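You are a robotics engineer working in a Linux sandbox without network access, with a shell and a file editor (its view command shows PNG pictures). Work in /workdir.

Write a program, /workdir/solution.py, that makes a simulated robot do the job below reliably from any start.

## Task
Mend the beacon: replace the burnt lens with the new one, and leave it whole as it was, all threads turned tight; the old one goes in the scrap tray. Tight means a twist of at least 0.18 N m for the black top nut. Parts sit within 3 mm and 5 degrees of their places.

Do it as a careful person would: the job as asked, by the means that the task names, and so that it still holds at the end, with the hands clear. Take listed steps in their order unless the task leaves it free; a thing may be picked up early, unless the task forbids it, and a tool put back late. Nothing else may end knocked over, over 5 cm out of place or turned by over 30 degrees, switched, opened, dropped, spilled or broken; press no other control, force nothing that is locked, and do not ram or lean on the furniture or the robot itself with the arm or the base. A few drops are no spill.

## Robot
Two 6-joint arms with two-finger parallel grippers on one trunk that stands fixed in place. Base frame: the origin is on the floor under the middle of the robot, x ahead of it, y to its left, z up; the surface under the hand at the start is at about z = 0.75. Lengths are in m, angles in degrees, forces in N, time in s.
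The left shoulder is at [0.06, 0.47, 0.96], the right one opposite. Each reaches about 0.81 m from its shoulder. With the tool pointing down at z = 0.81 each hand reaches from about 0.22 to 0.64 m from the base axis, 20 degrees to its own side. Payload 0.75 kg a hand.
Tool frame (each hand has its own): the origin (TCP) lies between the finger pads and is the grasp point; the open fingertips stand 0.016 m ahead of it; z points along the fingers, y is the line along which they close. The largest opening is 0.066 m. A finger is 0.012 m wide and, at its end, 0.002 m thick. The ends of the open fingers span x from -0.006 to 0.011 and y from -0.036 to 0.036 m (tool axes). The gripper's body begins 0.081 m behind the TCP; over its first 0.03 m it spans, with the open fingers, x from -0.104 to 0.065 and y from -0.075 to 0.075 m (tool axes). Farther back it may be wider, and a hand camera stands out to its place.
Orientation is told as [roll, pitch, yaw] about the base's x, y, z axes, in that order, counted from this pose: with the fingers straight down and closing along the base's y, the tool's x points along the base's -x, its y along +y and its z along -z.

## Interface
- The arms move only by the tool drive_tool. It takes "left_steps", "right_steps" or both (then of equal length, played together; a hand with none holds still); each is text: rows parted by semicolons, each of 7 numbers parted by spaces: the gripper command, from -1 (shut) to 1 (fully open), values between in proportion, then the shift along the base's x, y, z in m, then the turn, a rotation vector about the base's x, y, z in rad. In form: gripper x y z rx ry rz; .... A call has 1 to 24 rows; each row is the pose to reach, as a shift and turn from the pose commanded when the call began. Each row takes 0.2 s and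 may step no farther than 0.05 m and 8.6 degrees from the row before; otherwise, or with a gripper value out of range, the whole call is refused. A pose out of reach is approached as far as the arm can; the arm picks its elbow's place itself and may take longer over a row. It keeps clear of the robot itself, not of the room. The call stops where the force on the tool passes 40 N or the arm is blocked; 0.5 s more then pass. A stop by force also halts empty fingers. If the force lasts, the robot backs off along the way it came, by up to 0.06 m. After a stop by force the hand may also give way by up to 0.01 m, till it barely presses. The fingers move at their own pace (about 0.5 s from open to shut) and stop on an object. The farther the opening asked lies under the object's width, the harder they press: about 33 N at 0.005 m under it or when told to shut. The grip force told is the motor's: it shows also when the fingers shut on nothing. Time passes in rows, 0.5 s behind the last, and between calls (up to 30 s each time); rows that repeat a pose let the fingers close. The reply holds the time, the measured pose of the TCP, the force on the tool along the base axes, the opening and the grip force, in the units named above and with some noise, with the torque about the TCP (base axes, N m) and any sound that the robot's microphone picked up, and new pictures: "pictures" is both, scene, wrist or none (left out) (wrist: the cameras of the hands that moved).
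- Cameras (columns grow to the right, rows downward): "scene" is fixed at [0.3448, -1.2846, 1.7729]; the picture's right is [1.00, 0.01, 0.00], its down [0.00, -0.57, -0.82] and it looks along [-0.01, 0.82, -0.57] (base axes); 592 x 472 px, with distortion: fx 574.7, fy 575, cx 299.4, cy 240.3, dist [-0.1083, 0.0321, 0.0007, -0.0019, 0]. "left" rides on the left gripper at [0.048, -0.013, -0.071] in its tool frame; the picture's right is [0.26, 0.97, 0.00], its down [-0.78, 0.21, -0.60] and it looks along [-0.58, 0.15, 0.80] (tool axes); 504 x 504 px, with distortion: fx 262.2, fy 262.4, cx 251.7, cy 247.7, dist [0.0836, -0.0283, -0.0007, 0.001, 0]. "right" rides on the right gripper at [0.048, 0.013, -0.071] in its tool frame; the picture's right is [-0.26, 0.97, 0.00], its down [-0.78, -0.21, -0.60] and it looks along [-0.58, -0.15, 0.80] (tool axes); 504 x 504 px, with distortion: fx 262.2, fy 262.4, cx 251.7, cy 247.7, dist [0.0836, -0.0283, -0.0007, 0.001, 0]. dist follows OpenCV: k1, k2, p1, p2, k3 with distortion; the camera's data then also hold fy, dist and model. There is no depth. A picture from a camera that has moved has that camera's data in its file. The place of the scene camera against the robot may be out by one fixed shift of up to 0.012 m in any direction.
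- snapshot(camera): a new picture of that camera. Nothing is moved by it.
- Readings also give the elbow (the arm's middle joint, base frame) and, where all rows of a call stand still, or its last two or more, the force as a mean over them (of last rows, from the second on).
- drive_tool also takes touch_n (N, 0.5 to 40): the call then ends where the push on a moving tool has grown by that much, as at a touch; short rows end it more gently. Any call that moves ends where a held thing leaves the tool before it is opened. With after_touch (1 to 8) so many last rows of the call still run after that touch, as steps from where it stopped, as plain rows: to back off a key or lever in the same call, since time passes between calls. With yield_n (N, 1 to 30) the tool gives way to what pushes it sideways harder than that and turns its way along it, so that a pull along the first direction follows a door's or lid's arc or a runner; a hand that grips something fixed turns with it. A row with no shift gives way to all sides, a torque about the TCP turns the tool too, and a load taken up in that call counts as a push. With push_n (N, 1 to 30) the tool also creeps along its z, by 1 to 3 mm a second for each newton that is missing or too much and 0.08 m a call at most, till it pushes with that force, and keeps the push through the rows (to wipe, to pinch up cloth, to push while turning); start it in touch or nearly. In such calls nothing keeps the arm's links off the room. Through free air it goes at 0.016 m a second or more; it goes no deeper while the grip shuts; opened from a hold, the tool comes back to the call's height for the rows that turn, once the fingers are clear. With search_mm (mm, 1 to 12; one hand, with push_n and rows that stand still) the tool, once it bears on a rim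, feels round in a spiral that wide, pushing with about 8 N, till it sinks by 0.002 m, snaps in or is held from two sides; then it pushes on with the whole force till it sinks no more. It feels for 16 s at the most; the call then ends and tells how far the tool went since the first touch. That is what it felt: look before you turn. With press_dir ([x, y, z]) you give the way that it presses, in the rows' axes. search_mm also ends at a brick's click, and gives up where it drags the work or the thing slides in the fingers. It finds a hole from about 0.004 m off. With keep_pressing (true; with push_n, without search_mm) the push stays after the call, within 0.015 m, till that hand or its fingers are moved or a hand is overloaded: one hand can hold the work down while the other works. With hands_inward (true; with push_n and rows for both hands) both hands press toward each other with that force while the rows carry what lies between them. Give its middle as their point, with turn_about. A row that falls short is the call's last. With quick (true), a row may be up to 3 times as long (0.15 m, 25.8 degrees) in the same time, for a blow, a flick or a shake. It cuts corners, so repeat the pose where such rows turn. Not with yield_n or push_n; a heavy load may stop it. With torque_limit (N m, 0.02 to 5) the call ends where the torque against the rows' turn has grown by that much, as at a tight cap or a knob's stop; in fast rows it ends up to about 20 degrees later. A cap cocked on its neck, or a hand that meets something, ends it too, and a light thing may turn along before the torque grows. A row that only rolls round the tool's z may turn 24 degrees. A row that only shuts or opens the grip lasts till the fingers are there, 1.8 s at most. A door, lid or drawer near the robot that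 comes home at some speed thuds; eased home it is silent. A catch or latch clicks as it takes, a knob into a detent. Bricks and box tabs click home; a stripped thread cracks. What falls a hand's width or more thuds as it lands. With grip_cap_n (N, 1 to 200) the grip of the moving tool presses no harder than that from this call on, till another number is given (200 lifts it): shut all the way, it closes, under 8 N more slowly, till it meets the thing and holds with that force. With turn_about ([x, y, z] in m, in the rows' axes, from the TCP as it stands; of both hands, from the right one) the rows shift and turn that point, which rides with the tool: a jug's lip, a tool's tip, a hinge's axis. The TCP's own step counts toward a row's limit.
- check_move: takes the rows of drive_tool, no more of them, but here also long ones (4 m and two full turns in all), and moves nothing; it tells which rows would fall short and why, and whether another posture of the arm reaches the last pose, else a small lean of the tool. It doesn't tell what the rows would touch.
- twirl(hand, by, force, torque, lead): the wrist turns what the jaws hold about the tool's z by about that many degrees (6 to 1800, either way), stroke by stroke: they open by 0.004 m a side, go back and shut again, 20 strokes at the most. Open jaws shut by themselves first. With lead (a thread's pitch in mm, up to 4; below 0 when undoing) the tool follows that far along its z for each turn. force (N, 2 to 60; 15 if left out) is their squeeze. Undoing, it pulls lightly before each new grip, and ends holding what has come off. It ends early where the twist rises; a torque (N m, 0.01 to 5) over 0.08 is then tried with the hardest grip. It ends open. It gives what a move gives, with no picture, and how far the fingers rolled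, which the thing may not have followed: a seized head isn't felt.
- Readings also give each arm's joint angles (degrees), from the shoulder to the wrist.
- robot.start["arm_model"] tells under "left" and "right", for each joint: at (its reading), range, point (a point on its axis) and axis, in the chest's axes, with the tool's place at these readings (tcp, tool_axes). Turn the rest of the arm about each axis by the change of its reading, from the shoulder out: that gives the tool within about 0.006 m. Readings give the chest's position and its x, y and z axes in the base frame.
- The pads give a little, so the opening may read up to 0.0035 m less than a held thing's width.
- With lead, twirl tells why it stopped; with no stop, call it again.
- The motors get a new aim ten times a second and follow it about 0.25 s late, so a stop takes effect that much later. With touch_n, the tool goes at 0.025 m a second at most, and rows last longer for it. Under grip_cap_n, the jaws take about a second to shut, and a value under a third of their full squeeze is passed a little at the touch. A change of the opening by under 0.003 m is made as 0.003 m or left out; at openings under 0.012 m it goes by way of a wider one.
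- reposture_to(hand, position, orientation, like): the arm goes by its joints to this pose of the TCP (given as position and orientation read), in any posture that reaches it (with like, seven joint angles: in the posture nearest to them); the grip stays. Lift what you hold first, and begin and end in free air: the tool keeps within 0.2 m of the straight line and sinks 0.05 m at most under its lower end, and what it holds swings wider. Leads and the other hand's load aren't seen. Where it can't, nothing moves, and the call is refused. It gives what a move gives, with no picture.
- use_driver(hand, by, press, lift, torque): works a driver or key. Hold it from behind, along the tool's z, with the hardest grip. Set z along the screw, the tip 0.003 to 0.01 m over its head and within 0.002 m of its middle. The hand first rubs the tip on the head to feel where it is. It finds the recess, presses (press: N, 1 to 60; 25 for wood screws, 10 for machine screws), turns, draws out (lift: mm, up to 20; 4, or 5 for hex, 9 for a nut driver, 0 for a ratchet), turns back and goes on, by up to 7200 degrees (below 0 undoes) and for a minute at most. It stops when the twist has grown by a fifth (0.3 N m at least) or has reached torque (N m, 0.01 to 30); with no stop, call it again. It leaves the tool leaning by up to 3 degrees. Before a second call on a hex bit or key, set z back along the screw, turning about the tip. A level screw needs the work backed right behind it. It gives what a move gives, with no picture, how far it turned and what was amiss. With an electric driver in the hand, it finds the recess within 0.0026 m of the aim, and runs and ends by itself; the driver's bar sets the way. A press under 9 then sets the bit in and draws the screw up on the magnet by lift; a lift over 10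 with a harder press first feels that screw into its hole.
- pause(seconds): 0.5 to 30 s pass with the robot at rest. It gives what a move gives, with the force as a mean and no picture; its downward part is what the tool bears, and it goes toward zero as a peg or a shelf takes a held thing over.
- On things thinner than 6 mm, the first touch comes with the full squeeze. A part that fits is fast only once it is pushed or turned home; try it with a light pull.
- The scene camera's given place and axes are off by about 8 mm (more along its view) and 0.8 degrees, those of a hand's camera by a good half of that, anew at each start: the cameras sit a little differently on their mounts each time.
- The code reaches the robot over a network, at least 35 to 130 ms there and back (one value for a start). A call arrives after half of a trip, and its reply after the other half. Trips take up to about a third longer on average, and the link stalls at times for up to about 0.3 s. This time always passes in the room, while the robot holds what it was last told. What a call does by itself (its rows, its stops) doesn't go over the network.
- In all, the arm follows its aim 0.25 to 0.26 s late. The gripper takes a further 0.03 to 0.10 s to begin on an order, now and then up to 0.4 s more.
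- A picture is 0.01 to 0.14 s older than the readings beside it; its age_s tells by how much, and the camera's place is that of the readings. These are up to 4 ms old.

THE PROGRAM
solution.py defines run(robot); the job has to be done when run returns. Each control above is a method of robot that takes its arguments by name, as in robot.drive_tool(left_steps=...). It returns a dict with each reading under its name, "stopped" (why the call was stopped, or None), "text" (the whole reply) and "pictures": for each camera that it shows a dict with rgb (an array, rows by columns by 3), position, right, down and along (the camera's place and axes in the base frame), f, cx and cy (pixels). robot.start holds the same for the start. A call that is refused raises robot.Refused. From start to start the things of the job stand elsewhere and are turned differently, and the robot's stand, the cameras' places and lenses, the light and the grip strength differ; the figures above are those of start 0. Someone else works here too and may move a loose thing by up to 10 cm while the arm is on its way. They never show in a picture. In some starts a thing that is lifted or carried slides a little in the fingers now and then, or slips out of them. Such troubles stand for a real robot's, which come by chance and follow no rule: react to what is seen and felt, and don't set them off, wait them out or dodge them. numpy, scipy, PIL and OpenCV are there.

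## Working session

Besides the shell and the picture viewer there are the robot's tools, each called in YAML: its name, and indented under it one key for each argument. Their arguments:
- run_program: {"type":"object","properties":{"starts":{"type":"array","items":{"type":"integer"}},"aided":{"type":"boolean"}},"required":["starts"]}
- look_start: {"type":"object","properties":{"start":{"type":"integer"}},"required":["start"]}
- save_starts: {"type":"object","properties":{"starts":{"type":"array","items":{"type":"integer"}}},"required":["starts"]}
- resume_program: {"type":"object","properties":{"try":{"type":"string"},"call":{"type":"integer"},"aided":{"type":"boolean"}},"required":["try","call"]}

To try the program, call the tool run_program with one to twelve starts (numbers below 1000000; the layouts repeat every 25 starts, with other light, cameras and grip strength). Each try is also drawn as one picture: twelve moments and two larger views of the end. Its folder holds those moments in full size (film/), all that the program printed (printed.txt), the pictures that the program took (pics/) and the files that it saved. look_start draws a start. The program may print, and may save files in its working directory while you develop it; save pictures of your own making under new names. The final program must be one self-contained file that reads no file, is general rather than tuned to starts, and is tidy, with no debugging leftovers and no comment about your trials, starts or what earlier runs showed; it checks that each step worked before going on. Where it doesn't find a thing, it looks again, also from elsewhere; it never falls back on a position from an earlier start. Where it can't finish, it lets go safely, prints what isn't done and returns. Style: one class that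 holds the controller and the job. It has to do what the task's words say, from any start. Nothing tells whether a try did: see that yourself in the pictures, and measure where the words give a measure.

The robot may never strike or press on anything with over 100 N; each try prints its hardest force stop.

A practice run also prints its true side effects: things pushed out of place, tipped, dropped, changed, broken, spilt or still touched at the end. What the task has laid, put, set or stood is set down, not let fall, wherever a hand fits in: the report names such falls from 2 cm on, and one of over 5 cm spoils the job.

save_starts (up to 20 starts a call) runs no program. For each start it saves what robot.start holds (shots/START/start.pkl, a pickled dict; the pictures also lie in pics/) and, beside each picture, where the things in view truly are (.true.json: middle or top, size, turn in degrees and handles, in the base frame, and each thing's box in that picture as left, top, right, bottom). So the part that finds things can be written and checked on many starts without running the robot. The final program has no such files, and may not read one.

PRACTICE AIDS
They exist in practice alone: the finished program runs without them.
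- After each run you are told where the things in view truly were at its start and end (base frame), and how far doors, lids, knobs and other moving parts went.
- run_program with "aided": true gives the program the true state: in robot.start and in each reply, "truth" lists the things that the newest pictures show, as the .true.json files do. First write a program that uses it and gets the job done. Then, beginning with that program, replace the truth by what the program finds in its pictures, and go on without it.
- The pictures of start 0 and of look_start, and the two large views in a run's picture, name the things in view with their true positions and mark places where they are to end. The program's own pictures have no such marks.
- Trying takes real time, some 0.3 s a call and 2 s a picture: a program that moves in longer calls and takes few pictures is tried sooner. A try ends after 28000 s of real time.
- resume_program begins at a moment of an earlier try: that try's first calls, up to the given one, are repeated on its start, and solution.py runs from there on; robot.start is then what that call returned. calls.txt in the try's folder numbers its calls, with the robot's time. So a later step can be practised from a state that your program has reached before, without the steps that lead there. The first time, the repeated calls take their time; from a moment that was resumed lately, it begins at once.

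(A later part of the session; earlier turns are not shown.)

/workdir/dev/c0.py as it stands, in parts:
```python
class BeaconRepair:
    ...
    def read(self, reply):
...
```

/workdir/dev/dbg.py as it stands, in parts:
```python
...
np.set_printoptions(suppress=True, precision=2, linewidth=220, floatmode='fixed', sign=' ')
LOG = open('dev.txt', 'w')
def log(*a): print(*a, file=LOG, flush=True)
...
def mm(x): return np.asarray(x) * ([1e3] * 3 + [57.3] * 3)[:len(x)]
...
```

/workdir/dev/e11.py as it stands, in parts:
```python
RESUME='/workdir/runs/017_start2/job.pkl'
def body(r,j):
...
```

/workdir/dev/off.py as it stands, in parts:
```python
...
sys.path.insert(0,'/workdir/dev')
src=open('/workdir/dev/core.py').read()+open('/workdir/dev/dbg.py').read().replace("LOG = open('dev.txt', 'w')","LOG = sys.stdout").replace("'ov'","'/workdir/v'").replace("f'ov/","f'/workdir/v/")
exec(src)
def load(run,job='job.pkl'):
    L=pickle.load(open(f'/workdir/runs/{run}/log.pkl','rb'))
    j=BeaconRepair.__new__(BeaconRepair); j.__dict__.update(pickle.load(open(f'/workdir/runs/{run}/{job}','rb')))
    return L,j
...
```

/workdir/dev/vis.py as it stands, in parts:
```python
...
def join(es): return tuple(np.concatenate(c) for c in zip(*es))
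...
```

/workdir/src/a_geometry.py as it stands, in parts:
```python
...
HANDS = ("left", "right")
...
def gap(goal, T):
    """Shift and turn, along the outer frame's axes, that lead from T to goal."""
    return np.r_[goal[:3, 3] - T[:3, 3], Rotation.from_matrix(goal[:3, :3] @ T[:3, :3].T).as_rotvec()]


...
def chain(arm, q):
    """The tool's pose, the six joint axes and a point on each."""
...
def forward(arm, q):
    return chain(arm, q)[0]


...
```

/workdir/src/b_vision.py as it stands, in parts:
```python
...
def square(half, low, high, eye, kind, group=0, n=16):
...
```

run_program:
  starts: [100,102,105,108,110,112,114,115,118,119,122,123]
  aided: true

```text
start 100: the program ran to its end; ended at 114 s after 58 calls; force stops 0; side effects: none; picture: runs/021_start100/film.png
truly, at the start (base frame, m): beacon base middle [0.427, -0.008, 0.833], turned -82.0 degrees; green lens middle [0.427, -0.008, 0.802], turned -82.0 degrees; new lens middle [0.496, 0.155, 0.766], turned -100.0 degrees; red lens middle [0.427, -0.008, 0.866], turned -82.0 degrees; white sounder middle [0.427, -0.008, 0.894], turned -82.0 degrees; black top nut middle [0.427, -0.008, 0.917], turned -82.0 degrees; burnt lens middle [0.427, -0.008, 0.834], turned -82.0 degrees; col scrap top [0.437, -0.159, 0.754], turned -86.0 degrees; scrap tray middle [0.437, -0.159, 0.764], turned -86.0 degrees
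truly, at the end (base frame, m): beacon base middle [0.427, -0.008, 0.833], turned -82.0 degrees; green lens middle [0.427, -0.008, 0.802], turned -82.0 degrees; new lens middle [0.496, 0.155, 0.766], turned -100.0 degrees; red lens middle [0.427, -0.008, 0.866], turned -82.0 degrees; white sounder middle [0.427, -0.008, 0.894], turned -82.0 degrees; black top nut middle [0.427, -0.008, 0.917], turned -82.0 degrees; burnt lens middle [0.427, -0.008, 0.834], turned -82.0 degrees; col scrap top [0.437, -0.159, 0.754], turned -86.0 degrees; scrap tray middle [0.437, -0.159, 0.764], turned -86.0 degrees
truly, parts that move: cable tester power switch slides from 0 (shut) to 12 (open) mm: 0 at the start, 0 to 0 on the way, 0 at the end

start 102: the program ran to its end; ended at 108 s after 55 calls; force stops 0; side effects: none; picture: runs/021_start102/film.png
truly, at the start (base frame, m): beacon base middle [0.29, 0.099, 0.833], turned -65.0 degrees; green lens middle [0.29, 0.099, 0.802], turned -65.0 degrees; new lens middle [0.271, 0.286, 0.766], turned -74.0 degrees; red lens middle [0.29, 0.099, 0.866], turned -65.0 degrees; white sounder middle [0.29, 0.099, 0.894], turned -65.0 degrees; black top nut middle [0.29, 0.099, 0.917], turned -65.0 degrees; burnt lens middle [0.29, 0.099, 0.834], turned -65.0 degrees; col scrap top [0.257, -0.097, 0.754], turned -90.0 degrees; scrap tray middle [0.257, -0.097, 0.764], turned -90.0 degrees; case screw middle [0.472, 0.323, 0.768], turned 10.0 degrees; hard drive middle [0.492, -0.035, 0.76], turned -88.0 degrees; steel parts dish middle [0.49, 0.335, 0.771], turned -90.0 degrees; case screw middle [0.5, 0.355, 0.768], turned -70.0 degrees; case screw middle [0.51, 0.317, 0.768], turned 125.0 degrees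; hard drive middle [0.493, -0.166, 0.76], turned -91.0 degrees; patch lead middle [0.502, 0.159, 0.753]
truly, at the end (base frame, m): beacon base middle [0.29, 0.099, 0.833], turned -65.0 degrees; green lens middle [0.29, 0.099, 0.802], turned -65.0 degrees; new lens middle [0.271, 0.286, 0.766], turned -74.0 degrees; red lens middle [0.29, 0.099, 0.866], turned -65.0 degrees; white sounder middle [0.29, 0.099, 0.894], turned -65.0 degrees; black top nut middle [0.29, 0.099, 0.917], turned -65.0 degrees; burnt lens middle [0.29, 0.099, 0.834], turned -65.0 degrees; col scrap top [0.257, -0.097, 0.754], turned -90.0 degrees; cross screwdriver middle [0.435, -0.455, 0.765], turned -86.0 degrees; steel parts dish middle [0.49, 0.335, 0.771], turned -90.0 degrees; case screw middle [0.5, 0.355, 0.768], turned -70.0 degrees; scrap tray middle [0.257, -0.097, 0.764], turned -90.0 degrees; hard drive middle [0.492, -0.295, 0.76], turned -89.0 degrees; usb stick middle [0.5, -0.47, 0.754], turned -80.0 degrees; dock clone button middle [0.559, -0.385, 0.777], slid to -0.0 (shut 0.0, open 0.002); hard drive middle [0.493, -0.166, 0.76], turned -91.0 degrees
truly, parts that move: dock clone button slides from 0 (shut) to 2 (open) mm: -0 at the start, -0 to -0 on the way, -0 at the end

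start 105: the program ran to its end; ended at 107 s after 56 calls; force stops 0; side effects: none; picture: runs/021_start105/film.png
truly, at the start (base frame, m): beacon base middle [0.406, 0.007, 0.833], turned -75.0 degrees; green lens middle [0.406, 0.007, 0.802], turned -75.0 degrees; new lens middle [0.447, 0.194, 0.766], turned -91.0 degrees; red lens middle [0.406, 0.007, 0.866], turned -75.0 degrees; white sounder middle [0.406, 0.007, 0.894], turned -75.0 degrees; black top nut middle [0.406, 0.007, 0.917], turned -75.0 degrees; burnt lens middle [0.406, 0.007, 0.834], turned -75.0 degrees; col scrap top [0.475, -0.215, 0.754], turned -104.0 degrees; scrap tray middle [0.475, -0.215, 0.764], turned -104.0 degrees; case screw middle [0.622, 0.223, 0.768], turned 10.0 degrees; patch lead middle [0.653, 0.059, 0.753]; steel parts dish middle [0.64, 0.235, 0.771], turned -90.0 degrees
truly, at the end (base frame, m): beacon base middle [0.406, 0.007, 0.833], turned -75.0 degrees; green lens middle [0.406, 0.007, 0.802], turned -75.0 degrees; new lens middle [0.447, 0.194, 0.766], turned -91.0 degrees; red lens middle [0.406, 0.007, 0.866], turned -75.0 degrees; white sounder middle [0.406, 0.007, 0.894], turned -75.0 degrees; black top nut middle [0.406, 0.007, 0.917], turned -75.0 degrees; burnt lens middle [0.406, 0.007, 0.834], turned -75.0 degrees; col scrap top [0.475, -0.215, 0.754], turned -104.0 degrees; scrap tray middle [0.475, -0.215, 0.764], turned -104.0 degrees
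truly, parts that move: cable tester power switch slides from 0 (shut) to 12 (open) mm: 0 at the start, 0 to 0 on the way, 0 at the end

start 108: the program ran to its end; ended at 107 s after 55 calls; force stops 0; side effects: none; picture: runs/021_start108/film.png
truly, at the start (base frame, m): beacon base middle [0.319, -0.093, 0.833], turned -107.0 degrees; green lens middle [0.319, -0.093, 0.802], turned -107.0 degrees; new lens middle [0.401, -0.003, 0.766], turned -123.0 degrees; red lens middle [0.319, -0.093, 0.866], turned -107.0 degrees; white sounder middle [0.319, -0.093, 0.894], turned -107.0 degrees; black top nut middle [0.319, -0.093, 0.917], turned -107.0 degrees; burnt lens middle [0.319, -0.093, 0.834], turned -107.0 degrees; col scrap top [0.353, -0.313, 0.754], turned -125.0 degrees; case screw middle [0.522, 0.123, 0.768], turned 10.0 degrees; scrap tray middle [0.353, -0.313, 0.764], turned -125.0 degrees; steel parts dish middle [0.54, 0.135, 0.771], turned -90.0 degrees; case screw middle [0.56, 0.117, 0.768], turned 125.0 degrees; hard drive middle [0.543, -0.366, 0.76], turned -91.0 degrees; case screw middle [0.55, 0.155, 0.768], turned -70.0 degrees; patch lead middle [0.552, -0.041, 0.753]; hard drive middle [0.542, -0.495, 0.76], turned -89.0 degrees
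truly, at the end (base frame, m): beacon base middle [0.319, -0.093, 0.833], turned -107.0 degrees; green lens middle [0.319, -0.093, 0.802], turned -107.0 degrees; new lens middle [0.401, -0.003, 0.766], turned -123.0 degrees; red lens middle [0.319, -0.093, 0.866], turned -107.0 degrees; white sounder middle [0.319, -0.093, 0.894], turned -107.0 degrees; black top nut middle [0.319, -0.093, 0.917], turned -107.0 degrees; burnt lens middle [0.319, -0.093, 0.834], turned -107.0 degrees; col scrap top [0.353, -0.313, 0.754], turned -125.0 degrees; scrap tray middle [0.353, -0.313, 0.764], turned -125.0 degrees; flat screwdriver middle [0.57, 0.48, 1.295], turned -90.0 degrees; hard drive middle [0.543, -0.366, 0.76], turned -91.0 degrees; hard drive middle [0.542, -0.235, 0.76], turned -89.0 degrees
truly, parts that move: label print button slides from 0 (shut) to 2 (open) mm: -0 at the start, -0 to -0 on the way, -0 at the end; dock clone button slides from 0 (shut) to 2 (open) mm: -0 at the start, -0 to -0 on the way, -0 at the end

start 110: the program ran to its end; ended at 101 s after 54 calls; force stops 0; side effects: none; picture: runs/021_start110/film.png
truly, at the start (base frame, m): beacon base middle [0.348, 0.157, 0.863], turned -137.0 degrees; green lens middle [0.348, 0.157, 0.832], turned -137.0 degrees; new lens middle [0.351, 0.169, 0.766], turned -104.0 degrees; red lens middle [0.348, 0.156, 0.896], turned -137.0 degrees; white sounder middle [0.348, 0.156, 0.924], turned -137.0 degrees; black top nut middle [0.348, 0.156, 0.947], turned -137.0 degrees; burnt lens middle [0.348, 0.157, 0.864], turned -137.0 degrees; col scrap top [0.357, -0.109, 0.754], turned 78.0 degrees; scrap tray middle [0.357, -0.109, 0.764], turned 78.0 degrees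; case screw middle [0.522, 0.223, 0.768], turned 10.0 degrees; case screw middle [0.55, 0.255, 0.768], turned -70.0 degrees; steel parts dish middle [0.54, 0.235, 0.771], turned -90.0 degrees; case screw middle [0.56, 0.217, 0.768], turned 125.0 degrees; paper ball middle [0.638, 0.312, 0.768]; hard drive middle [0.542, -0.135, 0.76], turned -89.0 degrees; patch lead middle [0.553, 0.059, 0.753]
truly, at the end (base frame, m): beacon base middle [0.348, 0.157, 0.863], turned -137.0 degrees; green lens middle [0.348, 0.157, 0.832], turned -137.0 degrees; new lens middle [0.351, 0.169, 0.766], turned -104.0 degrees; red lens middle [0.348, 0.156, 0.896], turned -137.0 degrees; white sounder middle [0.348, 0.156, 0.924], turned -137.0 degrees; black top nut middle [0.348, 0.156, 0.947], turned -137.0 degrees; burnt lens middle [0.348, 0.157, 0.864], turned -137.0 degrees; col scrap top [0.357, -0.109, 0.754], turned 78.0 degrees; scrap tray middle [0.357, -0.109, 0.764], turned 78.0 degrees; hard drive middle [0.542, -0.395, 0.76], turned -89.0 degrees; case screw middle [0.522, 0.223, 0.768], turned 10.0 degrees; cross screwdriver middle [0.485, -0.555, 0.765], turned -86.0 degrees; hard drive middle [0.543, -0.266, 0.76], turned -91.0 degrees; case screw middle [0.55, 0.255, 0.768], turned -70.0 degrees

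start 112: the program ran to its end; ended at 104 s after 54 calls; force stops 0; side effects: none; picture: runs/021_start112/film.png
truly, at the start (base frame, m): beacon base middle [0.39, 0.182, 0.863], turned -83.0 degrees; green lens middle [0.39, 0.182, 0.832], turned -83.0 degrees; new lens middle [0.388, 0.175, 0.766], turned -102.0 degrees; red lens middle [0.39, 0.182, 0.896], turned -83.0 degrees; white sounder middle [0.39, 0.182, 0.924], turned -83.0 degrees; black top nut middle [0.39, 0.182, 0.947], turned -83.0 degrees; burnt lens middle [0.39, 0.182, 0.864], turned -83.0 degrees; col scrap top [0.348, -0.009, 0.754], turned 100.0 degrees; scrap tray middle [0.348, -0.009, 0.764], turned 100.0 degrees; hard drive middle [0.542, -0.085, 0.76], turned -89.0 degrees; patch lead middle [0.553, 0.109, 0.753]; steel parts dish middle [0.54, 0.285, 0.771], turned -90.0 degrees; right patch plug middle [0.618, 0.01, 0.757], turned -90.0 degrees; hard drive middle [0.543, -0.216, 0.76], turned -91.0 degrees; left patch plug middle [0.618, 0.11, 0.757], turned -90.0 degrees
truly, at the end (base frame, m): beacon base middle [0.39, 0.182, 0.863], turned -83.0 degrees; green lens middle [0.39, 0.182, 0.832], turned -83.0 degrees; new lens middle [0.388, 0.175, 0.766], turned -102.0 degrees; red lens middle [0.39, 0.182, 0.896], turned -83.0 degrees; white sounder middle [0.39, 0.182, 0.924], turned -83.0 degrees; black top nut middle [0.39, 0.182, 0.947], turned -83.0 degrees; burnt lens middle [0.39, 0.182, 0.864], turned -83.0 degrees; col scrap top [0.348, -0.009, 0.754], turned 100.0 degrees; cross screwdriver middle [0.485, -0.505, 0.765], turned -86.0 degrees; case screw middle [0.522, 0.273, 0.768], turned 10.0 degrees; hard drive middle [0.542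, -0.345, 0.76], turned -89.0 degrees; steel parts dish middle [0.54, 0.285, 0.771], turned -90.0 degrees; case screw middle [0.55, 0.305, 0.768], turned -70.0 degrees

start 114: the program ran to its end; ended at 108 s after 56 calls; force stops 0; side effects: none; picture: runs/021_start114/film.png
truly, at the start (base frame, m): beacon base middle [0.287, 0.132, 0.833], turned -88.0 degrees; green lens middle [0.287, 0.132, 0.802], turned -88.0 degrees; new lens middle [0.632, 0.113, 0.768], turned 117.0 degrees; red lens middle [0.287, 0.132, 0.866], turned -88.0 degrees; white sounder middle [0.287, 0.132, 0.894], turned -88.0 degrees; black top nut middle [0.287, 0.132, 0.917], turned -88.0 degrees; burnt lens middle [0.287, 0.132, 0.834], turned -88.0 degrees; col scrap top [0.286, -0.061, 0.754], turned -102.0 degrees; scrap tray middle [0.286, -0.061, 0.764], turned -102.0 degrees; patch lead middle [0.502, 0.009, 0.753]; flat screwdriver middle [0.52, 0.53, 1.295], turned -90.0 degrees; steel parts dish middle [0.49, 0.185, 0.771], turned -90.0 degrees; hard drive middle [0.492, -0.185, 0.76], turned -89.0 degrees; left patch plug middle [0.568, 0.01, 0.757], turned -90.0 degrees; case screw middle [0.5, 0.205, 0.768], turned -70.0 degrees; right patch plug middle [0.568, -0.09, 0.757], turned -90.0 degrees
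truly, at the end (base frame, m): beacon base middle [0.287, 0.132, 0.833], turned -88.0 degrees; green lens middle [0.287, 0.132, 0.802], turned -88.0 degrees; new lens middle [0.632, 0.113, 0.768], turned 117.0 degrees; red lens middle [0.287, 0.132, 0.866], turned -88.0 degrees; white sounder middle [0.287, 0.132, 0.894], turned -88.0 degrees; black top nut middle [0.287, 0.132, 0.917], turned -88.0 degrees; burnt lens middle [0.287, 0.132, 0.834], turned -88.0 degrees; col scrap top [0.286, -0.061, 0.754], turned -102.0 degrees; flat screwdriver middle [0.52, 0.53, 1.295], turned -90.0 degrees; hard drive middle [0.493, -0.316, 0.76], turned -91.0 degrees; hard drive middle [0.492, -0.445, 0.76], turned -89.0 degrees; case screw middle [0.472, 0.173, 0.768], turned 10.0 degrees; scrap tray middle [0.286, -0.061, 0.764], turned -102.0 degrees; case screw middle [0.5, 0.205, 0.768], turned -70.0 degrees; steel parts dish middle [0.49, 0.185, 0.771], turned -90.0 degrees; hard drive middle [0.492, -0.185, 0.76], turned -89.0 degrees

start 115: the program ran to its end; ended at 111 s after 56 calls; force stops 0; side effects: none; picture: runs/021_start115/film.png
truly, at the start (base frame, m): beacon base middle [0.396, 0.24, 0.833], turned -117.0 degrees; green lens middle [0.395, 0.239, 0.802], turned -116.0 degrees; new lens middle [0.608, 0.184, 0.77], turned 158.0 degrees; red lens middle [0.395, 0.239, 0.866], turned -116.0 degrees; white sounder middle [0.395, 0.239, 0.894], turned -116.0 degrees; black top nut middle [0.396, 0.24, 0.917], turned -114.0 degrees; burnt lens middle [0.395, 0.239, 0.834], turned -116.0 degrees; col scrap top [0.397, 0.038, 0.754], turned -164.0 degrees; scrap tray middle [0.397, 0.038, 0.764], turned -164.0 degrees;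 case screw middle [0.622, 0.273, 0.768], turned 10.0 degrees; steel parts dish middle [0.64, 0.285, 0.771], turned -90.0 degrees; case screw middle [0.65, 0.305, 0.768], turned -70.0 degrees; case screw middle [0.66, 0.267, 0.768], turned 125.0 degrees
truly, at the end (base frame, m): beacon base middle [0.396, 0.24, 0.833], turned -117.0 degrees; green lens middle [0.395, 0.239, 0.802], turned -116.0 degrees; new lens middle [0.608, 0.184, 0.77], turned 158.0 degrees; red lens middle [0.395, 0.239, 0.866], turned -116.0 degrees; white sounder middle [0.395, 0.239, 0.894], turned -116.0 degrees; black top nut middle [0.396, 0.24, 0.917], turned -114.0 degrees; burnt lens middle [0.395, 0.239, 0.834], turned -116.0 degrees; col scrap top [0.397, 0.038, 0.754], turned -164.0 degrees

start 118: the program ran to its end; ended at 103 s after 55 calls; force stops 0; side effects: none; picture: runs/021_start118/film.png
truly, at the start (base frame, m): beacon base middle [0.382, 0.096, 0.833], turned -92.0 degrees; green lens middle [0.382, 0.096, 0.802], turned -92.0 degrees; new lens middle [0.508, 0.253, 0.789], turned 43.0 degrees; red lens middle [0.382, 0.096, 0.866], turned -92.0 degrees; white sounder middle [0.382, 0.096, 0.894], turned -92.0 degrees; black top nut middle [0.382, 0.096, 0.917], turned -92.0 degrees; burnt lens middle [0.382, 0.096, 0.834], turned -92.0 degrees; col scrap top [0.323, -0.173, 0.754], turned -75.0 degrees; case screw middle [0.472, 0.273, 0.768], turned 10.0 degrees; case screw middle [0.5, 0.305, 0.768], turned -70.0 degrees; steel parts dish middle [0.49, 0.285, 0.771], turned -90.0 degrees; scrap tray middle [0.323, -0.173, 0.764], turned -75.0 degrees; case screw middle [0.547, 0.28, 0.768], turned 122.0 degrees; hard drive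 middle [0.492, -0.085, 0.76], turned -89.0 degrees; paper ball middle [0.588, 0.362, 0.768]; hard drive middle [0.493, -0.216, 0.76], turned -91.0 degrees
truly, at the end (base frame, m): beacon base middle [0.382, 0.096, 0.833], turned -92.0 degrees; green lens middle [0.382, 0.096, 0.802], turned -92.0 degrees; new lens middle [0.508, 0.253, 0.789], turned 43.0 degrees; red lens middle [0.382, 0.096, 0.866], turned -92.0 degrees; white sounder middle [0.382, 0.096, 0.894], turned -92.0 degrees; black top nut middle [0.382, 0.096, 0.917], turned -92.0 degrees; burnt lens middle [0.382, 0.096, 0.834], turned -92.0 degrees; col scrap top [0.323, -0.173, 0.754], turned -75.0 degrees; scrap tray middle [0.323, -0.173, 0.764], turned -75.0 degrees; cross screwdriver middle [0.435, -0.505, 0.765], turned -86.0 degrees; steel parts dish middle [0.49, 0.285, 0.771], turned -90.0 degrees; hard drive middle [0.492, -0.345, 0.76], turned -89.0 degrees; hard drive middle [0.493, -0.216, 0.76], turned -91.0 degrees; usb stick middle [0.5, -0.52, 0.754], turned -80.0 degrees; dock clone button middle [0.559, -0.435, 0.777], slid to -0.0 (shut 0.0, open 0.002)
truly, parts that move: dock clone button slides from 0 (shut) to 2 (open) mm: -0 at the start, -0 to -0 on the way, -0 at the end; cable tester power switch slides from 0 (shut) to 12 (open) mm: 0 at the start, 0 to 0 on the way, 0 at the end; cable test button slides from 0 (shut) to 2 (open) mm: -0 at the start, -0 to -0 on the way, -0 at the end

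start 119: the program ran to its end; ended at 105 s after 54 calls; force stops 0; side effects: none; picture: runs/021_start119/film.png
truly, at the start (base frame, m): beacon base middle [0.407, 0.132, 0.833], turned -98.0 degrees; green lens middle [0.406, 0.133, 0.802], turned -101.0 degrees; new lens middle [0.307, 0.034, 0.766], turned -152.0 degrees; red lens middle [0.406, 0.133, 0.866], turned -101.0 degrees; white sounder middle [0.406, 0.133, 0.894], turned -101.0 degrees; black top nut middle [0.407, 0.132, 0.917], turned -95.0 degrees; burnt lens middle [0.406, 0.133, 0.834], turned -101.0 degrees; col scrap top [0.419, -0.108, 0.754], turned 174.0 degrees; scrap tray middle [0.419, -0.108, 0.764], turned 174.0 degrees; hard drive middle [0.592, -0.185, 0.76], turned -88.0 degrees; case screw middle [0.572, 0.173, 0.768], turned 10.0 degrees; patch lead middle [0.602, 0.009, 0.753]; steel parts dish middle [0.59, 0.185, 0.771], turned -90.0 degrees; case screw middle [0.6, 0.205, 0.768], turned -70.0 degrees; case screw middle [0.61, 0.167, 0.768], turned 125.0 degrees; right patch plug middle [0.668, -0.09, 0.757], turned -90.0 degrees
truly, at the end (base frame, m): beacon base middle [0.407, 0.132, 0.833], turned -98.0 degrees; green lens middle [0.406, 0.133, 0.802], turned -101.0 degrees; new lens middle [0.307, 0.034, 0.766], turned -152.0 degrees; red lens middle [0.406, 0.133, 0.866], turned -101.0 degrees; white sounder middle [0.406, 0.133, 0.894], turned -101.0 degrees; black top nut middle [0.407, 0.132, 0.917], turned -95.0 degrees; burnt lens middle [0.406, 0.133, 0.834], turned -101.0 degrees; col scrap top [0.419, -0.108, 0.754], turned 174.0 degrees; scrap tray middle [0.419, -0.108, 0.764], turned 174.0 degrees

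start 122: the program ran to its end; ended at 105 s after 55 calls; force stops 0; side effects: none; picture: runs/021_start122/film.png
truly, at the start (base frame, m): beacon base middle [0.267, 0.067, 0.833], turned -102.0 degrees; green lens middle [0.267, 0.067, 0.802], turned -102.0 degrees; new lens middle [0.302, 0.142, 0.766], turned -86.0 degrees; red lens middle [0.267, 0.067, 0.866], turned -102.0 degrees; white sounder middle [0.267, 0.067, 0.894], turned -102.0 degrees; black top nut middle [0.267, 0.067, 0.917], turned -102.0 degrees; burnt lens middle [0.267, 0.067, 0.834], turned -102.0 degrees; col scrap top [0.258, -0.13, 0.754], turned -91.0 degrees; scrap tray middle [0.258, -0.13, 0.764], turned -91.0 degrees; case screw middle [0.472, 0.173, 0.768], turned 10.0 degrees; hard drive middle [0.492, -0.185, 0.76], turned -88.0 degrees; case screw middle [0.5, 0.205, 0.768], turned -70.0 degrees; patch lead middle [0.502, 0.009, 0.753]; steel parts dish middle [0.49, 0.185, 0.771], turned -90.0 degrees; case screw middle [0.51, 0.167, 0.768], turned 125.0 degrees; right patch plug middle [0.568, -0.09, 0.757], turned -90.0 degrees
truly, at the end (base frame, m): beacon base middle [0.267, 0.067, 0.833], turned -102.0 degrees; green lens middle [0.267, 0.067, 0.802], turned -102.0 degrees; new lens middle [0.302, 0.142, 0.766], turned -86.0 degrees; red lens middle [0.267, 0.067, 0.866], turned -102.0 degrees; white sounder middle [0.267, 0.067, 0.894], turned -102.0 degrees; black top nut middle [0.267, 0.067, 0.917], turned -102.0 degrees; burnt lens middle [0.267, 0.067, 0.834], turned -102.0 degrees; col scrap top [0.258, -0.13, 0.754], turned -91.0 degrees; scrap tray middle [0.258, -0.13, 0.764], turned -91.0 degrees; hard drive middle [0.493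, -0.316, 0.76], turned -91.0 degrees; hard drive middle [0.492, -0.445, 0.76], turned -89.0 degrees; steel parts dish middle [0.49, 0.185, 0.771], turned -90.0 degrees; hard drive middle [0.492, -0.185, 0.76], turned -88.0 degrees; cross screwdriver middle [0.435, -0.605, 0.765], turned -86.0 degrees

start 123: the program ran to its end; ended at 106 s after 56 calls; force stops 0; side effects: none; picture: runs/021_start123/film.png
truly, at the start (base frame, m): beacon base middle [0.488, 0.125, 0.833], turned -102.0 degrees; green lens middle [0.488, 0.125, 0.802], turned -102.0 degrees; new lens middle [0.472, 0.218, 0.766], turned -74.0 degrees; red lens middle [0.488, 0.125, 0.866], turned -102.0 degrees; white sounder middle [0.488, 0.125, 0.894], turned -102.0 degrees; black top nut middle [0.488, 0.125, 0.917], turned -102.0 degrees; burnt lens middle [0.488, 0.125, 0.834], turned -102.0 degrees; col scrap top [0.386, -0.149, 0.754], turned -88.0 degrees; scrap tray middle [0.386, -0.149, 0.764], turned -88.0 degrees; case screw middle [0.622, 0.273, 0.768], turned 10.0 degrees; steel parts dish middle [0.64, 0.285, 0.771], turned -90.0 degrees; case screw middle [0.65, 0.305, 0.768], turned -70.0 degrees; case screw middle [0.66, 0.267, 0.768], turned 125.0 degrees; patch lead middle [0.653, 0.109, 0.753]; hard drive middle [0.642, -0.085, 0.76], turned -89.0 degrees; hard drive middle [0.643, -0.216, 0.76], turned -91.0 degrees
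truly, at the end (base frame, m): beacon base middle [0.488, 0.125, 0.833], turned -102.0 degrees; green lens middle [0.488, 0.125, 0.802], turned -102.0 degrees; new lens middle [0.472, 0.218, 0.766], turned -74.0 degrees; red lens middle [0.488, 0.125, 0.866], turned -102.0 degrees; white sounder middle [0.488, 0.125, 0.894], turned -102.0 degrees; black top nut middle [0.488, 0.125, 0.917], turned -102.0 degrees; burnt lens middle [0.488, 0.125, 0.834], turned -102.0 degrees; col scrap top [0.386, -0.149, 0.754], turned -88.0 degrees; scrap tray middle [0.386, -0.149, 0.764], turned -88.0 degrees
```

```bash
cd /workdir; for d in runs/021*; do echo $d $(stat -c %y $d/solution.py | cut -c12-19) $(stat -c %y $d/log.pkl | cut -c12-19) $(grep -c . $d/dev.txt); done
```

```text
runs/021_start100 17:31:00 17:33:18 3
runs/021_start102 17:31:01 17:33:20 3
runs/021_start105 17:32:12 17:34:16 3
runs/021_start108 17:31:01 17:33:10 3
runs/021_start110 17:31:32 17:33:41 3
runs/021_start112 17:31:32 17:33:43 3
runs/021_start114 17:32:21 17:34:26 3
runs/021_start115 17:31:39 17:33:54 3
runs/021_start118 17:31:06 17:33:15 3
runs/021_start119 17:32:15 17:34:15 3
runs/021_start122 17:31:41 17:33:52 3
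runs/021_start123 17:32:15 17:34:18 3
```

```bash
cd /workdir && cat > dev/off2.py <<'E'
import sys,pickle,os,glob
def boot(*files):
    src=''.join(open('/workdir/'+f).read() for f in files)+open('/workdir/dev/dbg.py').read().replace("LOG = open('dev.txt', 'w')","LOG = sys.stdout").replace("'ov'","'/workdir/v'").replace("f'ov/","f'/workdir/v/")
    exec(src,globals())
E
cat > /tmp/t.py <<'E'
exec(open('/workdir/dev/off2.py').read()); boot('src/a_geometry.py','src/b_vision.py','dev/c0.py')
ALL=[]
for run in sorted(glob.glob('/workdir/runs/02[01]*')):
    J=pickle.load(open(run+'/job.pkl','rb'))
    for hand in HANDS:
        a=J['arms'][hand]; D=[d for d in J['data'] if d['hand']==hand]
        q=np.array([d['q'] for d in D]); lag=np.degrees([d['lag'] for d in D]); mv=q-np.array([d['before'] for d in D]); sl=np.array([d['slack'] for d in D])
        T,ax,P=chain(a,q)
        hand_c=P[:,4]+.08*T[:,:3,2]
        def lever(i,p): return (np.cross(p-P[:,i],[0,0,-1])*ax[:,i]).sum(1)
        out=[]
        for i in range(6):
            ok=(abs(mv[:,i])>np.radians(.15))&(mv[:,i]*sl[:,i]>0)
            g={1:lever(1,P[:,4])+.5*lever(1,P[:,2])+.3*lever(1,T[:,:3,3]),2:lever(2,P[:,4])+.3*lever(2,T[:,:3,3])}.get(i,lever(i,T[:,:3,3]))
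            s=np.sign(mv[:,i])
            A=np.c_[np.ones(len(q)),g,s][ok]; x=np.linalg.lstsq(A,lag[ok,i],rcond=1e-4)[0]
            out.append('%5.2f %5.2f %4.2f (%.2f)'%(*x,np.std(A@x-lag[ok,i])))
            for k in np.where(ok)[0]: ALL.append((run,hand,i,lag[k,i],s[k],np.degrees(mv[k,i]),lever(i,P[:,2])[k],lever(i,P[:,4])[k],lever(i,T[:,:3,3])[k],lever(i,T[:,:3,3]+T[:,:3,0])[k]-lever(i,T[:,:3,3])[k]))
        print(run[-3:],hand[0],' | '.join(out))
pickle.dump(ALL,open('/tmp/all.pkl','wb'))
E
python /tmp/t.py
```

```text
101 l -0.00  0.00 0.38 (0.17) |  0.06 -1.51 0.54 (0.26) | -2.23  3.83 0.55 (0.33) | -0.03 -5.15 0.10 (0.14) |  0.02 -0.92 0.13 (0.19) | -0.03  0.00 0.37 (0.23)
101 r  0.02  0.00 0.26 (0.12) |  0.61 -2.39 0.74 (0.35) |  0.03 -1.93 0.55 (0.58) |  0.03 -3.06 0.02 (0.13) |  0.14 -1.54 0.15 (0.33) |  0.08  0.00 0.28 (0.18)
107 l -0.04  0.00 0.34 (0.08) |  0.94 -2.77 0.87 (0.31) | -0.23 -1.22 0.66 (0.51) | -0.03 -4.56 0.08 (0.12) | -0.02  1.40 0.22 (0.28) | -0.08  0.00 0.37 (0.21)
107 r  0.00  0.00 0.36 (0.11) |  0.25 -1.83 0.68 (0.14) | -0.12 -1.35 0.53 (0.26) |  0.10 -1.41 0.12 (0.11) |  0.02 -1.20 0.14 (0.20) |  0.03  0.00 0.31 (0.22)
100 l -0.04  0.00 0.36 (0.13) |  0.38 -2.02 0.61 (0.12) |  1.79 -6.05 0.49 (0.29) | -0.01 -1.59 0.05 (0.17) |  0.00 -3.05 0.10 (0.21) | -0.04  0.00 0.38 (0.18)
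100 r  0.02  0.00 0.36 (0.12) |  0.37 -2.05 0.67 (0.19) |  2.09 -6.99 0.40 (0.26) |  0.00 -1.31 0.06 (0.15) |  0.05 -0.69 0.09 (0.20) |  0.03  0.00 0.36 (0.17)
102 l -0.00  0.00 0.31 (0.08) |  0.23 -1.87 0.49 (0.13) |  0.53 -3.01 0.54 (0.13) |  0.01 -7.97 0.07 (0.12) |  0.01 -0.53 0.15 (0.13) | -0.02  0.00 0.32 (0.16)
102 r  0.01  0.00 0.31 (0.08) |  0.49 -2.14 0.67 (0.19) | -0.17 -1.19 0.54 (0.29) | -0.06 -4.43 0.07 (0.11) |  0.01 -3.35 0.12 (0.20) |  0.02  0.00 0.40 (0.17)
105 l -0.03  0.00 0.36 (0.15) |  0.64 -2.56 0.77 (0.32) |  5.24 -14.62 0.61 (0.28) |  0.02 -6.21 0.02 (0.14) | -0.09 -0.08 0.11 (0.33) |  0.02  0.00 0.35 (0.20)
105 r  0.00  0.00 0.31 (0.21) |  0.56 -2.48 0.68 (0.21) | -4.62 10.57 0.41 (0.35) |  0.06 -4.76 0.05 (0.12) | -0.06 -1.20 0.08 (0.26) | -0.04  0.00 0.35 (0.21)
108 l  0.04  0.00 0.30 (0.09) |  0.38 -2.14 0.72 (0.21) |  5.20 -14.61 0.41 (0.36) | -0.03 -3.09 0.06 (0.13) |  0.01 -2.54 0.08 (0.27) |  0.04  0.00 0.27 (0.18)
108 r -0.00  0.00 0.31 (0.11) | -0.03 -1.36 0.52 (0.14) | -4.68 10.40 0.59 (0.14) |  0.02 -2.45 0.09 (0.17) | -0.00 -1.17 0.12 (0.20) | -0.04  0.00 0.20 (0.22)
110 l  0.06  0.00 0.36 (0.12) |  0.42 -2.33 0.60 (0.16) | -0.51 -0.26 0.65 (0.18) | -0.03 -6.64 0.08 (0.09) |  0.07 -4.46 0.21 (0.13) |  0.12  0.00 0.36 (0.16)
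110 r -0.07  0.00 0.35 (0.16) |  0.55 -2.42 0.72 (0.24) | -4.50  9.83 0.42 (0.43) |  0.04 -1.76 0.15 (0.14) |  0.08 -3.40 0.14 (0.25) | -0.04  0.00 0.38 (0.23)
112 l -0.03  0.00 0.31 (0.05) |  0.20 -1.95 0.54 (0.15) | -0.20 -1.05 0.56 (0.17) |  0.02 -2.72 0.07 (0.10) |  0.18 -5.03 0.02 (0.20) | -0.07  0.00 0.28 (0.16)
112 r -0.02  0.00 0.23 (0.07) |  0.66 -2.66 0.77 (0.15) | -4.56 10.26 0.45 (0.31) | -0.03 -4.21 0.11 (0.12) | -0.02 -4.34 0.09 (0.20) |  0.06  0.00 0.35 (0.18)
114 l -0.02  0.00 0.28 (0.15) |  0.20 -1.98 0.55 (0.19) | -0.38 -0.45 0.55 (0.18) |  0.05  0.27 0.11 (0.17) |  0.09 -4.75 0.14 (0.18) | -0.09  0.00 0.34 (0.27)
114 r  0.04  0.00 0.22 (0.12) |  0.48 -2.09 0.79 (0.20) | -1.30  1.41 0.45 (0.31) |  0.01 -5.39 0.09 (0.10) |  0.13 -3.39 0.00 (0.29) |  0.00  0.00 0.35 (0.19)
115 l -0.03  0.00 0.29 (0.20) | -0.17 -1.00 0.47 (0.14) | -3.97  8.40 0.51 (0.18) | -0.02  0.88 0.11 (0.13) |  0.12 -2.58 0.07 (0.20) | -0.06  0.00 0.37 (0.26)
115 r  0.04  0.00 0.20 (0.12) |  0.51 -2.31 0.67 (0.25) | -4.71 10.48 0.31 (0.48) | -0.05 -4.42 0.08 (0.16) |  0.17 -5.65 0.07 (0.30) |  0.00  0.00 0.23 (0.22)
118 l  0.07  0.00 0.31 (0.14) |  0.28 -2.04 0.63 (0.18) | -3.65  7.60 0.47 (0.23) | -0.06 -0.92 0.15 (0.10) |  0.03  0.23 0.10 (0.21) |  0.09  0.00 0.40 (0.23)
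118 r -0.02  0.00 0.24 (0.12) |  0.53 -2.17 0.72 (0.16) |  1.41 -5.52 0.59 (0.26) |  0.06 -1.79 0.08 (0.15) | -0.03  1.43 0.17 (0.22) |  0.01  0.00 0.31 (0.18)
119 l  0.04  0.00 0.21 (0.12) |  0.54 -2.49 0.60 (0.12) |  0.37 -2.47 0.51 (0.15) | -0.06 -3.25 0.04 (0.12) | -0.04 -1.33 0.09 (0.13) | -0.00  0.00 0.37 (0.17)
119 r -0.05  0.00 0.31 (0.11) |  0.43 -2.07 0.70 (0.16) |  0.80 -3.59 0.54 (0.22) |  0.01 -4.52 0.12 (0.15) | -0.14 -0.75 0.17 (0.20) |  0.01  0.00 0.41 (0.19)
122 l  0.03  0.00 0.37 (0.09) |  0.27 -1.95 0.54 (0.12) | -4.63 10.21 0.54 (0.12) | -0.08 -2.02 0.12 (0.10) |  0.06 -4.58 0.10 (0.15) |  0.05  0.00 0.40 (0.16)
122 r -0.01  0.00 0.25 (0.10) |  0.47 -2.20 0.69 (0.14) |  1.63 -5.95 0.61 (0.25) |  0.09 -3.56 0.06 (0.15) | -0.00 -1.26 0.11 (0.23) | -0.00  0.00 0.35 (0.17)
123 l  0.01  0.00 0.33 (0.12) |  0.46 -2.20 0.69 (0.14) | -4.22  9.03 0.50 (0.16) | -0.02 -4.30 0.11 (0.12) |  0.06 -3.15 0.14 (0.15) |  0.06  0.00 0.36 (0.19)
123 r -0.01  0.00 0.29 (0.11) |  0.50 -2.29 0.70 (0.15) | -5.33 11.97 0.50 (0.31) |  0.03 -1.59 0.11 (0.12) |  0.00 -2.56 0.18 (0.24) |  0.01  0.00 0.31 (0.16)
```

```bash
cd /workdir && cat > /tmp/t2.py <<'E'
import pickle,numpy as np
np.set_printoptions(suppress=True,precision=2,linewidth=200)
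ALL=pickle.load(open('/tmp/all.pkl','rb'))
for i in range(6):
    D=np.array([a[3:] for a in ALL if a[2]==i]); lag,s,mv,le,lw,lt,lx=D.T
    g=lt if i>1 else lw
    A=np.c_[g,s,s*abs(g)] if i in(1,2,3,4) else np.c_[s]
    if i==1: A=np.c_[le,lw-le,lt-lw,s,s*lw]
    if i==2: A=np.c_[lw,lt-lw,s]
    if i in (3,4): A=np.c_[lt,lx,s]
    x=np.linalg.lstsq(A,lag,rcond=None)[0]; r=(lag-A@x)*s
    print(i,len(D),x,'sd %.2f'%r.std())
    for lo,hi in ((.15,.5),(.5,1),(1,2),(2,4),(4,10),(10,25),(25,200)):
        k=(abs(mv)>lo)&(abs(mv)<=hi)
        if k.sum()>3: print('     ',lo,hi,k.sum(),'up %.2f %.2f'%(r[k&(s>0)].mean(),r[k&(s>0)].std()),'down %.2f %.2f'%(r[k&(s<0)].mean(),r[k&(s<0)].std()))
E
python /tmp/t2.py 2>/dev/null
```

```text
0 538 [0.3] sd 0.14
      0.15 0.5 116 up -0.00 0.09 down 0.01 0.13
      0.5 1 57 up -0.06 0.09 down -0.03 0.14
      1 2 109 up -0.02 0.11 down -0.01 0.13
      2 4 46 up -0.02 0.09 down 0.00 0.11
      4 10 92 up -0.00 0.11 down -0.04 0.12
      10 25 89 up 0.03 0.16 down 0.02 0.18
      25 200 29 up 0.19 0.14 down 0.09 0.25
1 523 [-2.99 -1.81 -1.85  0.07  1.36] sd 0.18
      0.15 0.5 60 up -0.01 0.15 down -0.01 0.25
      0.5 1 88 up -0.03 0.15 down 0.01 0.22
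      1 2 71 up -0.05 0.22 down -0.00 0.20
      2 4 56 up 0.02 0.30 down 0.01 0.13
      4 10 85 up 0.04 0.14 down -0.05 0.11
      10 25 64 up 0.02 0.23 down 0.02 0.10
      25 200 99 up 0.00 0.16 down 0.00 0.13
2 579 [-2.26  1.4   0.51] sd 0.32
      0.15 0.5 25 up 0.01 0.30 down -0.04 0.22
      0.5 1 35 up -0.04 0.43 down 0.09 0.19
      1 2 100 up 0.05 0.23 down -0.11 0.33
      2 4 118 up 0.03 0.38 down 0.04 0.36
      4 10 117 up -0.10 0.32 down 0.03 0.41
      10 25 79 up -0.01 0.15 down -0.00 0.46
      25 200 105 up 0.01 0.19 down -0.02 0.33
3 489 [-4.05 -0.03  0.09] sd 0.15
      0.15 0.5 159 up 0.01 0.16 down -0.02 0.13
      0.5 1 85 up -0.06 0.15 down 0.02 0.16
      1 2 65 up -0.02 0.13 down 0.02 0.17
      2 4 78 up 0.00 0.12 down 0.01 0.15
      4 10 46 up 0.03 0.11 down 0.02 0.12
      10 25 50 up 0.06 0.14 down -0.03 0.13
      25 200 6 up 0.11 0.05 down 0.29 0.00
4 552 [-2.81 -0.06  0.11] sd 0.24
      0.15 0.5 34 up -0.00 0.19 down 0.01 0.18
      0.5 1 42 up -0.00 0.32 down 0.03 0.25
      1 2 89 up 0.00 0.26 down -0.03 0.24
      2 4 181 up 0.02 0.28 down 0.03 0.24
      4 10 128 up -0.01 0.20 down -0.07 0.27
      10 25 41 up -0.03 0.28 down -0.03 0.14
      25 200 37 up -0.01 0.12 down 0.00 0.18
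5 531 [0.34] sd 0.21
      0.15 0.5 67 up -0.09 0.20 down -0.06 0.16
      0.5 1 77 up -0.11 0.17 down -0.11 0.21
      1 2 55 up -0.00 0.23 down -0.01 0.25
      2 4 39 up 0.08 0.20 down -0.01 0.19
      4 10 77 up 0.08 0.18 down 0.00 0.16
      10 25 27 up -0.10 0.16 down -0.15 0.20
      25 200 189 up 0.05 0.21 down 0.08 0.19
```

```bash
cd /workdir && cat > /tmp/t.py <<'E'
exec(open('/workdir/dev/off2.py').read()); boot('src/a_geometry.py','src/b_vision.py','dev/c0.py')
for run in sorted(glob.glob('/workdir/runs/021*'))[:12]:
    J=pickle.load(open(run+'/job.pkl','rb'))
    for hand in HANDS:
        a=J['arms'][hand]; D=[d for d in J['data'] if d['hand']==hand]
        E=[];W=[]
        for d in D:
            q=d['q']; mv=q-d['before']; T,ax,P=chain(a,q)
            lev=(np.cross(T[:3,3]-P,[0,0,-1])*ax).sum(1); lw=(np.cross(P[4]-P,[0,0,-1])*ax).sum(1)
            s=np.sign(mv)
            model=np.radians(np.array([0,-2.2*lw[1]-1.5*(lev[1]-lw[1]),-2.2*lw[2]-1.5*(lev[2]-lw[2]),-3.5*lev[3],-2.8*lev[4],0])+s*[.3,.07+1.36*lw[1],.51,.09,.11,.34])
            e=gap(forward(a,q),forward(a,q+d['lag']-model))
            W.append(mm(gap(forward(a,q),forward(a,d['want']))))
            if (abs(mv[:3])>np.radians(.15)).all(): E.append(mm(e))
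            if run.endswith('105') and hand=='left': print('   ',np.degrees(q[:3]),np.degrees(mv),np.degrees(d['lag']-model),W[-1][:3])
        print(run[-3:],hand[0],len(E),np.mean(E,0),np.std(E,0),'now',np.sqrt(np.mean(np.square(W),0))[:3])
E
python /tmp/t.py
```

```text
100 l 14 [ 0.23 -0.10  1.59 -0.21 -0.17 -0.04] [ 0.71  0.68  4.03  0.31  0.36  0.11] now [ 0.99  1.15  2.04]
100 r 16 [ 0.41  0.28  1.16  0.19 -0.20 -0.05] [ 0.70  0.59  2.03  0.27  0.22  0.22] now [ 1.04  1.03  2.51]
102 l 17 [ 0.27 -0.14  0.86 -0.15 -0.16  0.01] [ 0.35  0.46  0.81  0.16  0.18  0.25] now [ 0.61  0.82  2.17]
102 r 17 [ 0.04  0.16  1.07  0.18 -0.10  0.06] [ 0.52  0.59  3.16  0.32  0.23  0.24] now [ 1.02  0.99  2.69]
    [-36.72 -13.88 102.32] [ 15.74 -44.91  43.93  -2.06  -4.84  65.13] [ 0.23  0.21  0.28  0.24 -0.10  0.35] [-1.75 -0.69  1.99]
    [-31.01 -19.40 105.50] [ 5.71 -5.52  3.18 -0.10  2.07 13.36] [-0.16  0.05  0.25  0.01 -0.32 -0.03] [ 0.90  1.80  0.09]
    [-53.90  18.61  67.20] [-23.03  38.11 -38.56   2.17   5.46 -67.29] [-0.14  0.00  0.02 -0.01  0.03 -0.05] [ 1.16 -1.44 -6.57]
    [-55.68  25.08  57.04] [ -1.78   6.47 -10.16   0.40   4.11  -8.93] [-0.03 -0.28  0.43 -0.19 -0.25  0.05] [ 0.61 -1.08 -1.61]
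    [-53.44  15.00  84.20] [  2.24 -10.08  27.16  -0.46 -37.66  49.11] [-0.12  0.09  0.05  0.27  0.10  0.16] [-0.26  0.39 -0.00]
    [-51.64  19.06  81.74] [ 1.80  4.07 -2.46 -0.31 -1.29  2.80] [ 0.13  0.31 -0.33 -0.01  0.25  0.28] [-2.31  0.70 -1.71]
    [-51.32  19.07  82.54] [ 0.32  0.01  0.81 -0.29 -1.11  0.54] [-0.03 -1.06 -0.12  0.17  0.24 -0.21] [ 1.27 -0.28  0.53]
    [-51.36  19.01  79.14] [-0.04 -0.06 -3.40  0.09  3.67 -0.22] [-0.18  0.07  0.12  0.25  0.24 -0.00] [ 0.37 -0.11  0.20]
    [-51.75  19.59  80.65] [-0.40  0.58  1.50  0.44 -2.10 -0.47] [ 0.16 -0.10  0.42 -0.13 -0.11  0.25] [-0.32 -2.20  0.40]
    [-54.88  37.96  48.93] [ -3.12  18.37 -31.72   4.20  29.27 -43.13] [-0.09 -0.08  0.11 -0.10  0.00 -0.33] [ 1.06  1.36 -1.39]
    [-56.40  47.27  41.80] [-1.52  9.31 -7.13  0.22 -2.40 -2.27] [-0.12 -0.06  0.04 -0.23  0.03 -0.11] [ 0.81  0.01 -0.39]
    [-57.17  48.69  39.07] [-0.77  1.41 -2.73 -0.44  1.45 -0.66] [-0.16  0.33 -0.65  0.14  0.46  0.05] [-1.37  0.52 -0.19]
    [-56.23  47.77  39.20] [ 0.94 -0.92  0.13  0.16  1.06  0.99] [-0.21  0.16 -0.62  0.20  0.53 -0.27] [ 1.30  0.43 -3.49]
    [-56.53  47.54  41.07] [-0.31 -0.22  1.87  0.33 -2.15 -0.03] [-0.14 -0.11  0.04  0.01  0.16 -0.06] [ 0.60 -1.67  1.01]
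    [-48.63  43.77  38.97] [  7.90  -3.77  -2.10 -11.98   1.86  86.23] [ 0.02  0.03  0.41  0.16  0.15 -0.17] [-0.67 -0.52  3.77]
    [-48.39  43.77  39.37] [ 0.24 -0.00  0.41 -0.08 -0.06  1.57] [ 0.00  0.20  0.12  0.04 -0.11 -0.13] [-0.13  1.03  0.82]
    [-44.60  43.80  45.35] [ 3.79  0.03  5.98 -0.51 -5.93  4.41] [ 0.03 -0.26  0.61 -0.16 -0.16  0.23] [ 1.32 -0.70  2.77]
    [-44.50  45.31  42.27] [ 0.10  1.51 -3.08 -0.28  2.24  0.28] [ 0.04 -0.08  0.36 -0.06 -0.17  0.07] [-1.33  0.78  0.53]
    [-44.59  45.11  42.23] [-0.08 -0.20 -0.04  0.15  0.97 -0.23] [-0.08 -1.02  2.49 -0.07 -1.05  0.37] [ 0.84 -0.92 -5.12]
    [-44.59  43.26  46.66] [ 0.00 -1.85  4.43 -0.22 -3.86  0.51] [ 0.00 -0.48  0.65  0.05 -0.27 -0.12] [-1.15  0.26  0.90]
    [-59.61   8.86  83.20] [-15.02 -34.40  36.54   9.30  -0.77 -55.53] [-0.15 -0.10  0.14  0.09  0.35 -0.18] [-1.51  2.11  2.90]
    [-31.85 -20.75 105.81] [ 27.76 -29.61  22.61  -2.69   7.44  31.30] [ 0.43  0.44  0.01 -0.27 -0.06  0.17] [-4.19  1.83  3.30]
105 l 14 [ 0.43 -0.23  0.78 -0.15 -0.11  0.03] [ 0.99  0.93  1.05  0.22  0.14  0.15] now [ 1.42  1.14  2.50]
105 r 18 [ 0.78  0.53  1.22  0.16 -0.24 -0.01] [ 1.24  0.73  2.95  0.26  0.25  0.15] now [ 1.46  1.07  2.16]
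108 l 15 [-0.05 -0.62  0.07 -0.09 -0.02 -0.01] [ 0.58  0.41  0.96  0.16  0.17  0.15] now [ 1.11  0.87  2.82]
108 r 16 [ 0.35  0.36  1.03  0.16 -0.15 -0.01] [ 0.56  0.73  0.80  0.16  0.15  0.17] now [ 0.76  0.71  1.89]
110 l 16 [ 0.14 -0.24  1.22 -0.14 -0.19  0.09] [ 0.52  0.82  1.55  0.26  0.20  0.16] now [ 1.10  0.94  2.58]
110 r 17 [ 0.13  0.78  0.44  0.11 -0.11 -0.01] [ 0.75  0.94  1.10  0.20  0.14  0.19] now [ 1.39  1.16  2.94]
112 l 17 [ 0.58 -0.24  1.05 -0.17 -0.17 -0.04] [ 0.67  0.68  2.04  0.29  0.20  0.14] now [ 0.85  0.78  2.17]
112 r 20 [ 0.05  0.86  1.67  0.20 -0.10  0.09] [ 1.09  0.91  2.80  0.33  0.18  0.17] now [ 1.99  1.12  2.44]
114 l 17 [ 0.44 -0.50  1.53 -0.26 -0.17  0.04] [ 0.66  0.66  1.60  0.28  0.25  0.24] now [ 1.01  0.79  2.02]
114 r 18 [ 0.33  0.06  0.26  0.13 -0.06 -0.04] [ 0.92  0.63  4.45  0.50  0.28  0.22] now [ 1.53  1.13  2.49]
115 l 18 [ 0.38  0.08  1.02 -0.18 -0.24  0.00] [ 0.59  0.99  1.91  0.30  0.18  0.15] now [ 1.14  0.96  2.00]
115 r 15 [ 0.18  0.58  0.61  0.17 -0.05 -0.01] [ 0.80  0.95  0.98  0.16  0.12  0.14] now [ 1.32  1.26  2.65]
118 l 14 [-0.02 -0.55  0.25 -0.10 -0.14 -0.08] [ 1.00  0.85  0.77  0.18  0.14  0.24] now [ 1.36  1.07  2.05]
118 r 16 [-0.15  0.30  0.35  0.11 -0.13  0.07] [ 0.59  0.85  0.85  0.16  0.17  0.14] now [ 1.20  1.69  2.46]
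119 l 19 [ 0.07 -0.18  0.60 -0.04 -0.14 -0.06] [ 0.96  0.96  1.46  0.23  0.22  0.19] now [ 1.12  1.46  1.84]
119 r 18 [-0.23  0.48  0.74  0.10 -0.06  0.06] [ 0.70  0.51  1.39  0.18  0.22  0.15] now [ 1.35  0.99  2.79]
122 l 18 [ 0.20 -0.20  0.99 -0.12 -0.15  0.02] [ 0.54  0.51  0.93  0.15  0.18  0.15] now [ 0.71  0.92  1.94]
122 r 18 [ 0.12  0.01  1.03  0.13 -0.17  0.01] [ 0.84  0.56  2.92  0.36  0.25  0.17] now [ 1.40  0.97  2.14]
123 l 17 [ 0.39 -0.20  0.37 -0.08 -0.11  0.09] [ 0.78  0.71  0.90  0.14  0.15  0.21] now [ 0.84  1.02  1.74]
123 r 19 [ 0.47  0.44  0.33  0.09 -0.17  0.06] [ 0.63  0.69  2.14  0.17  0.19  0.15] now [ 1.21  1.32  2.44]
```

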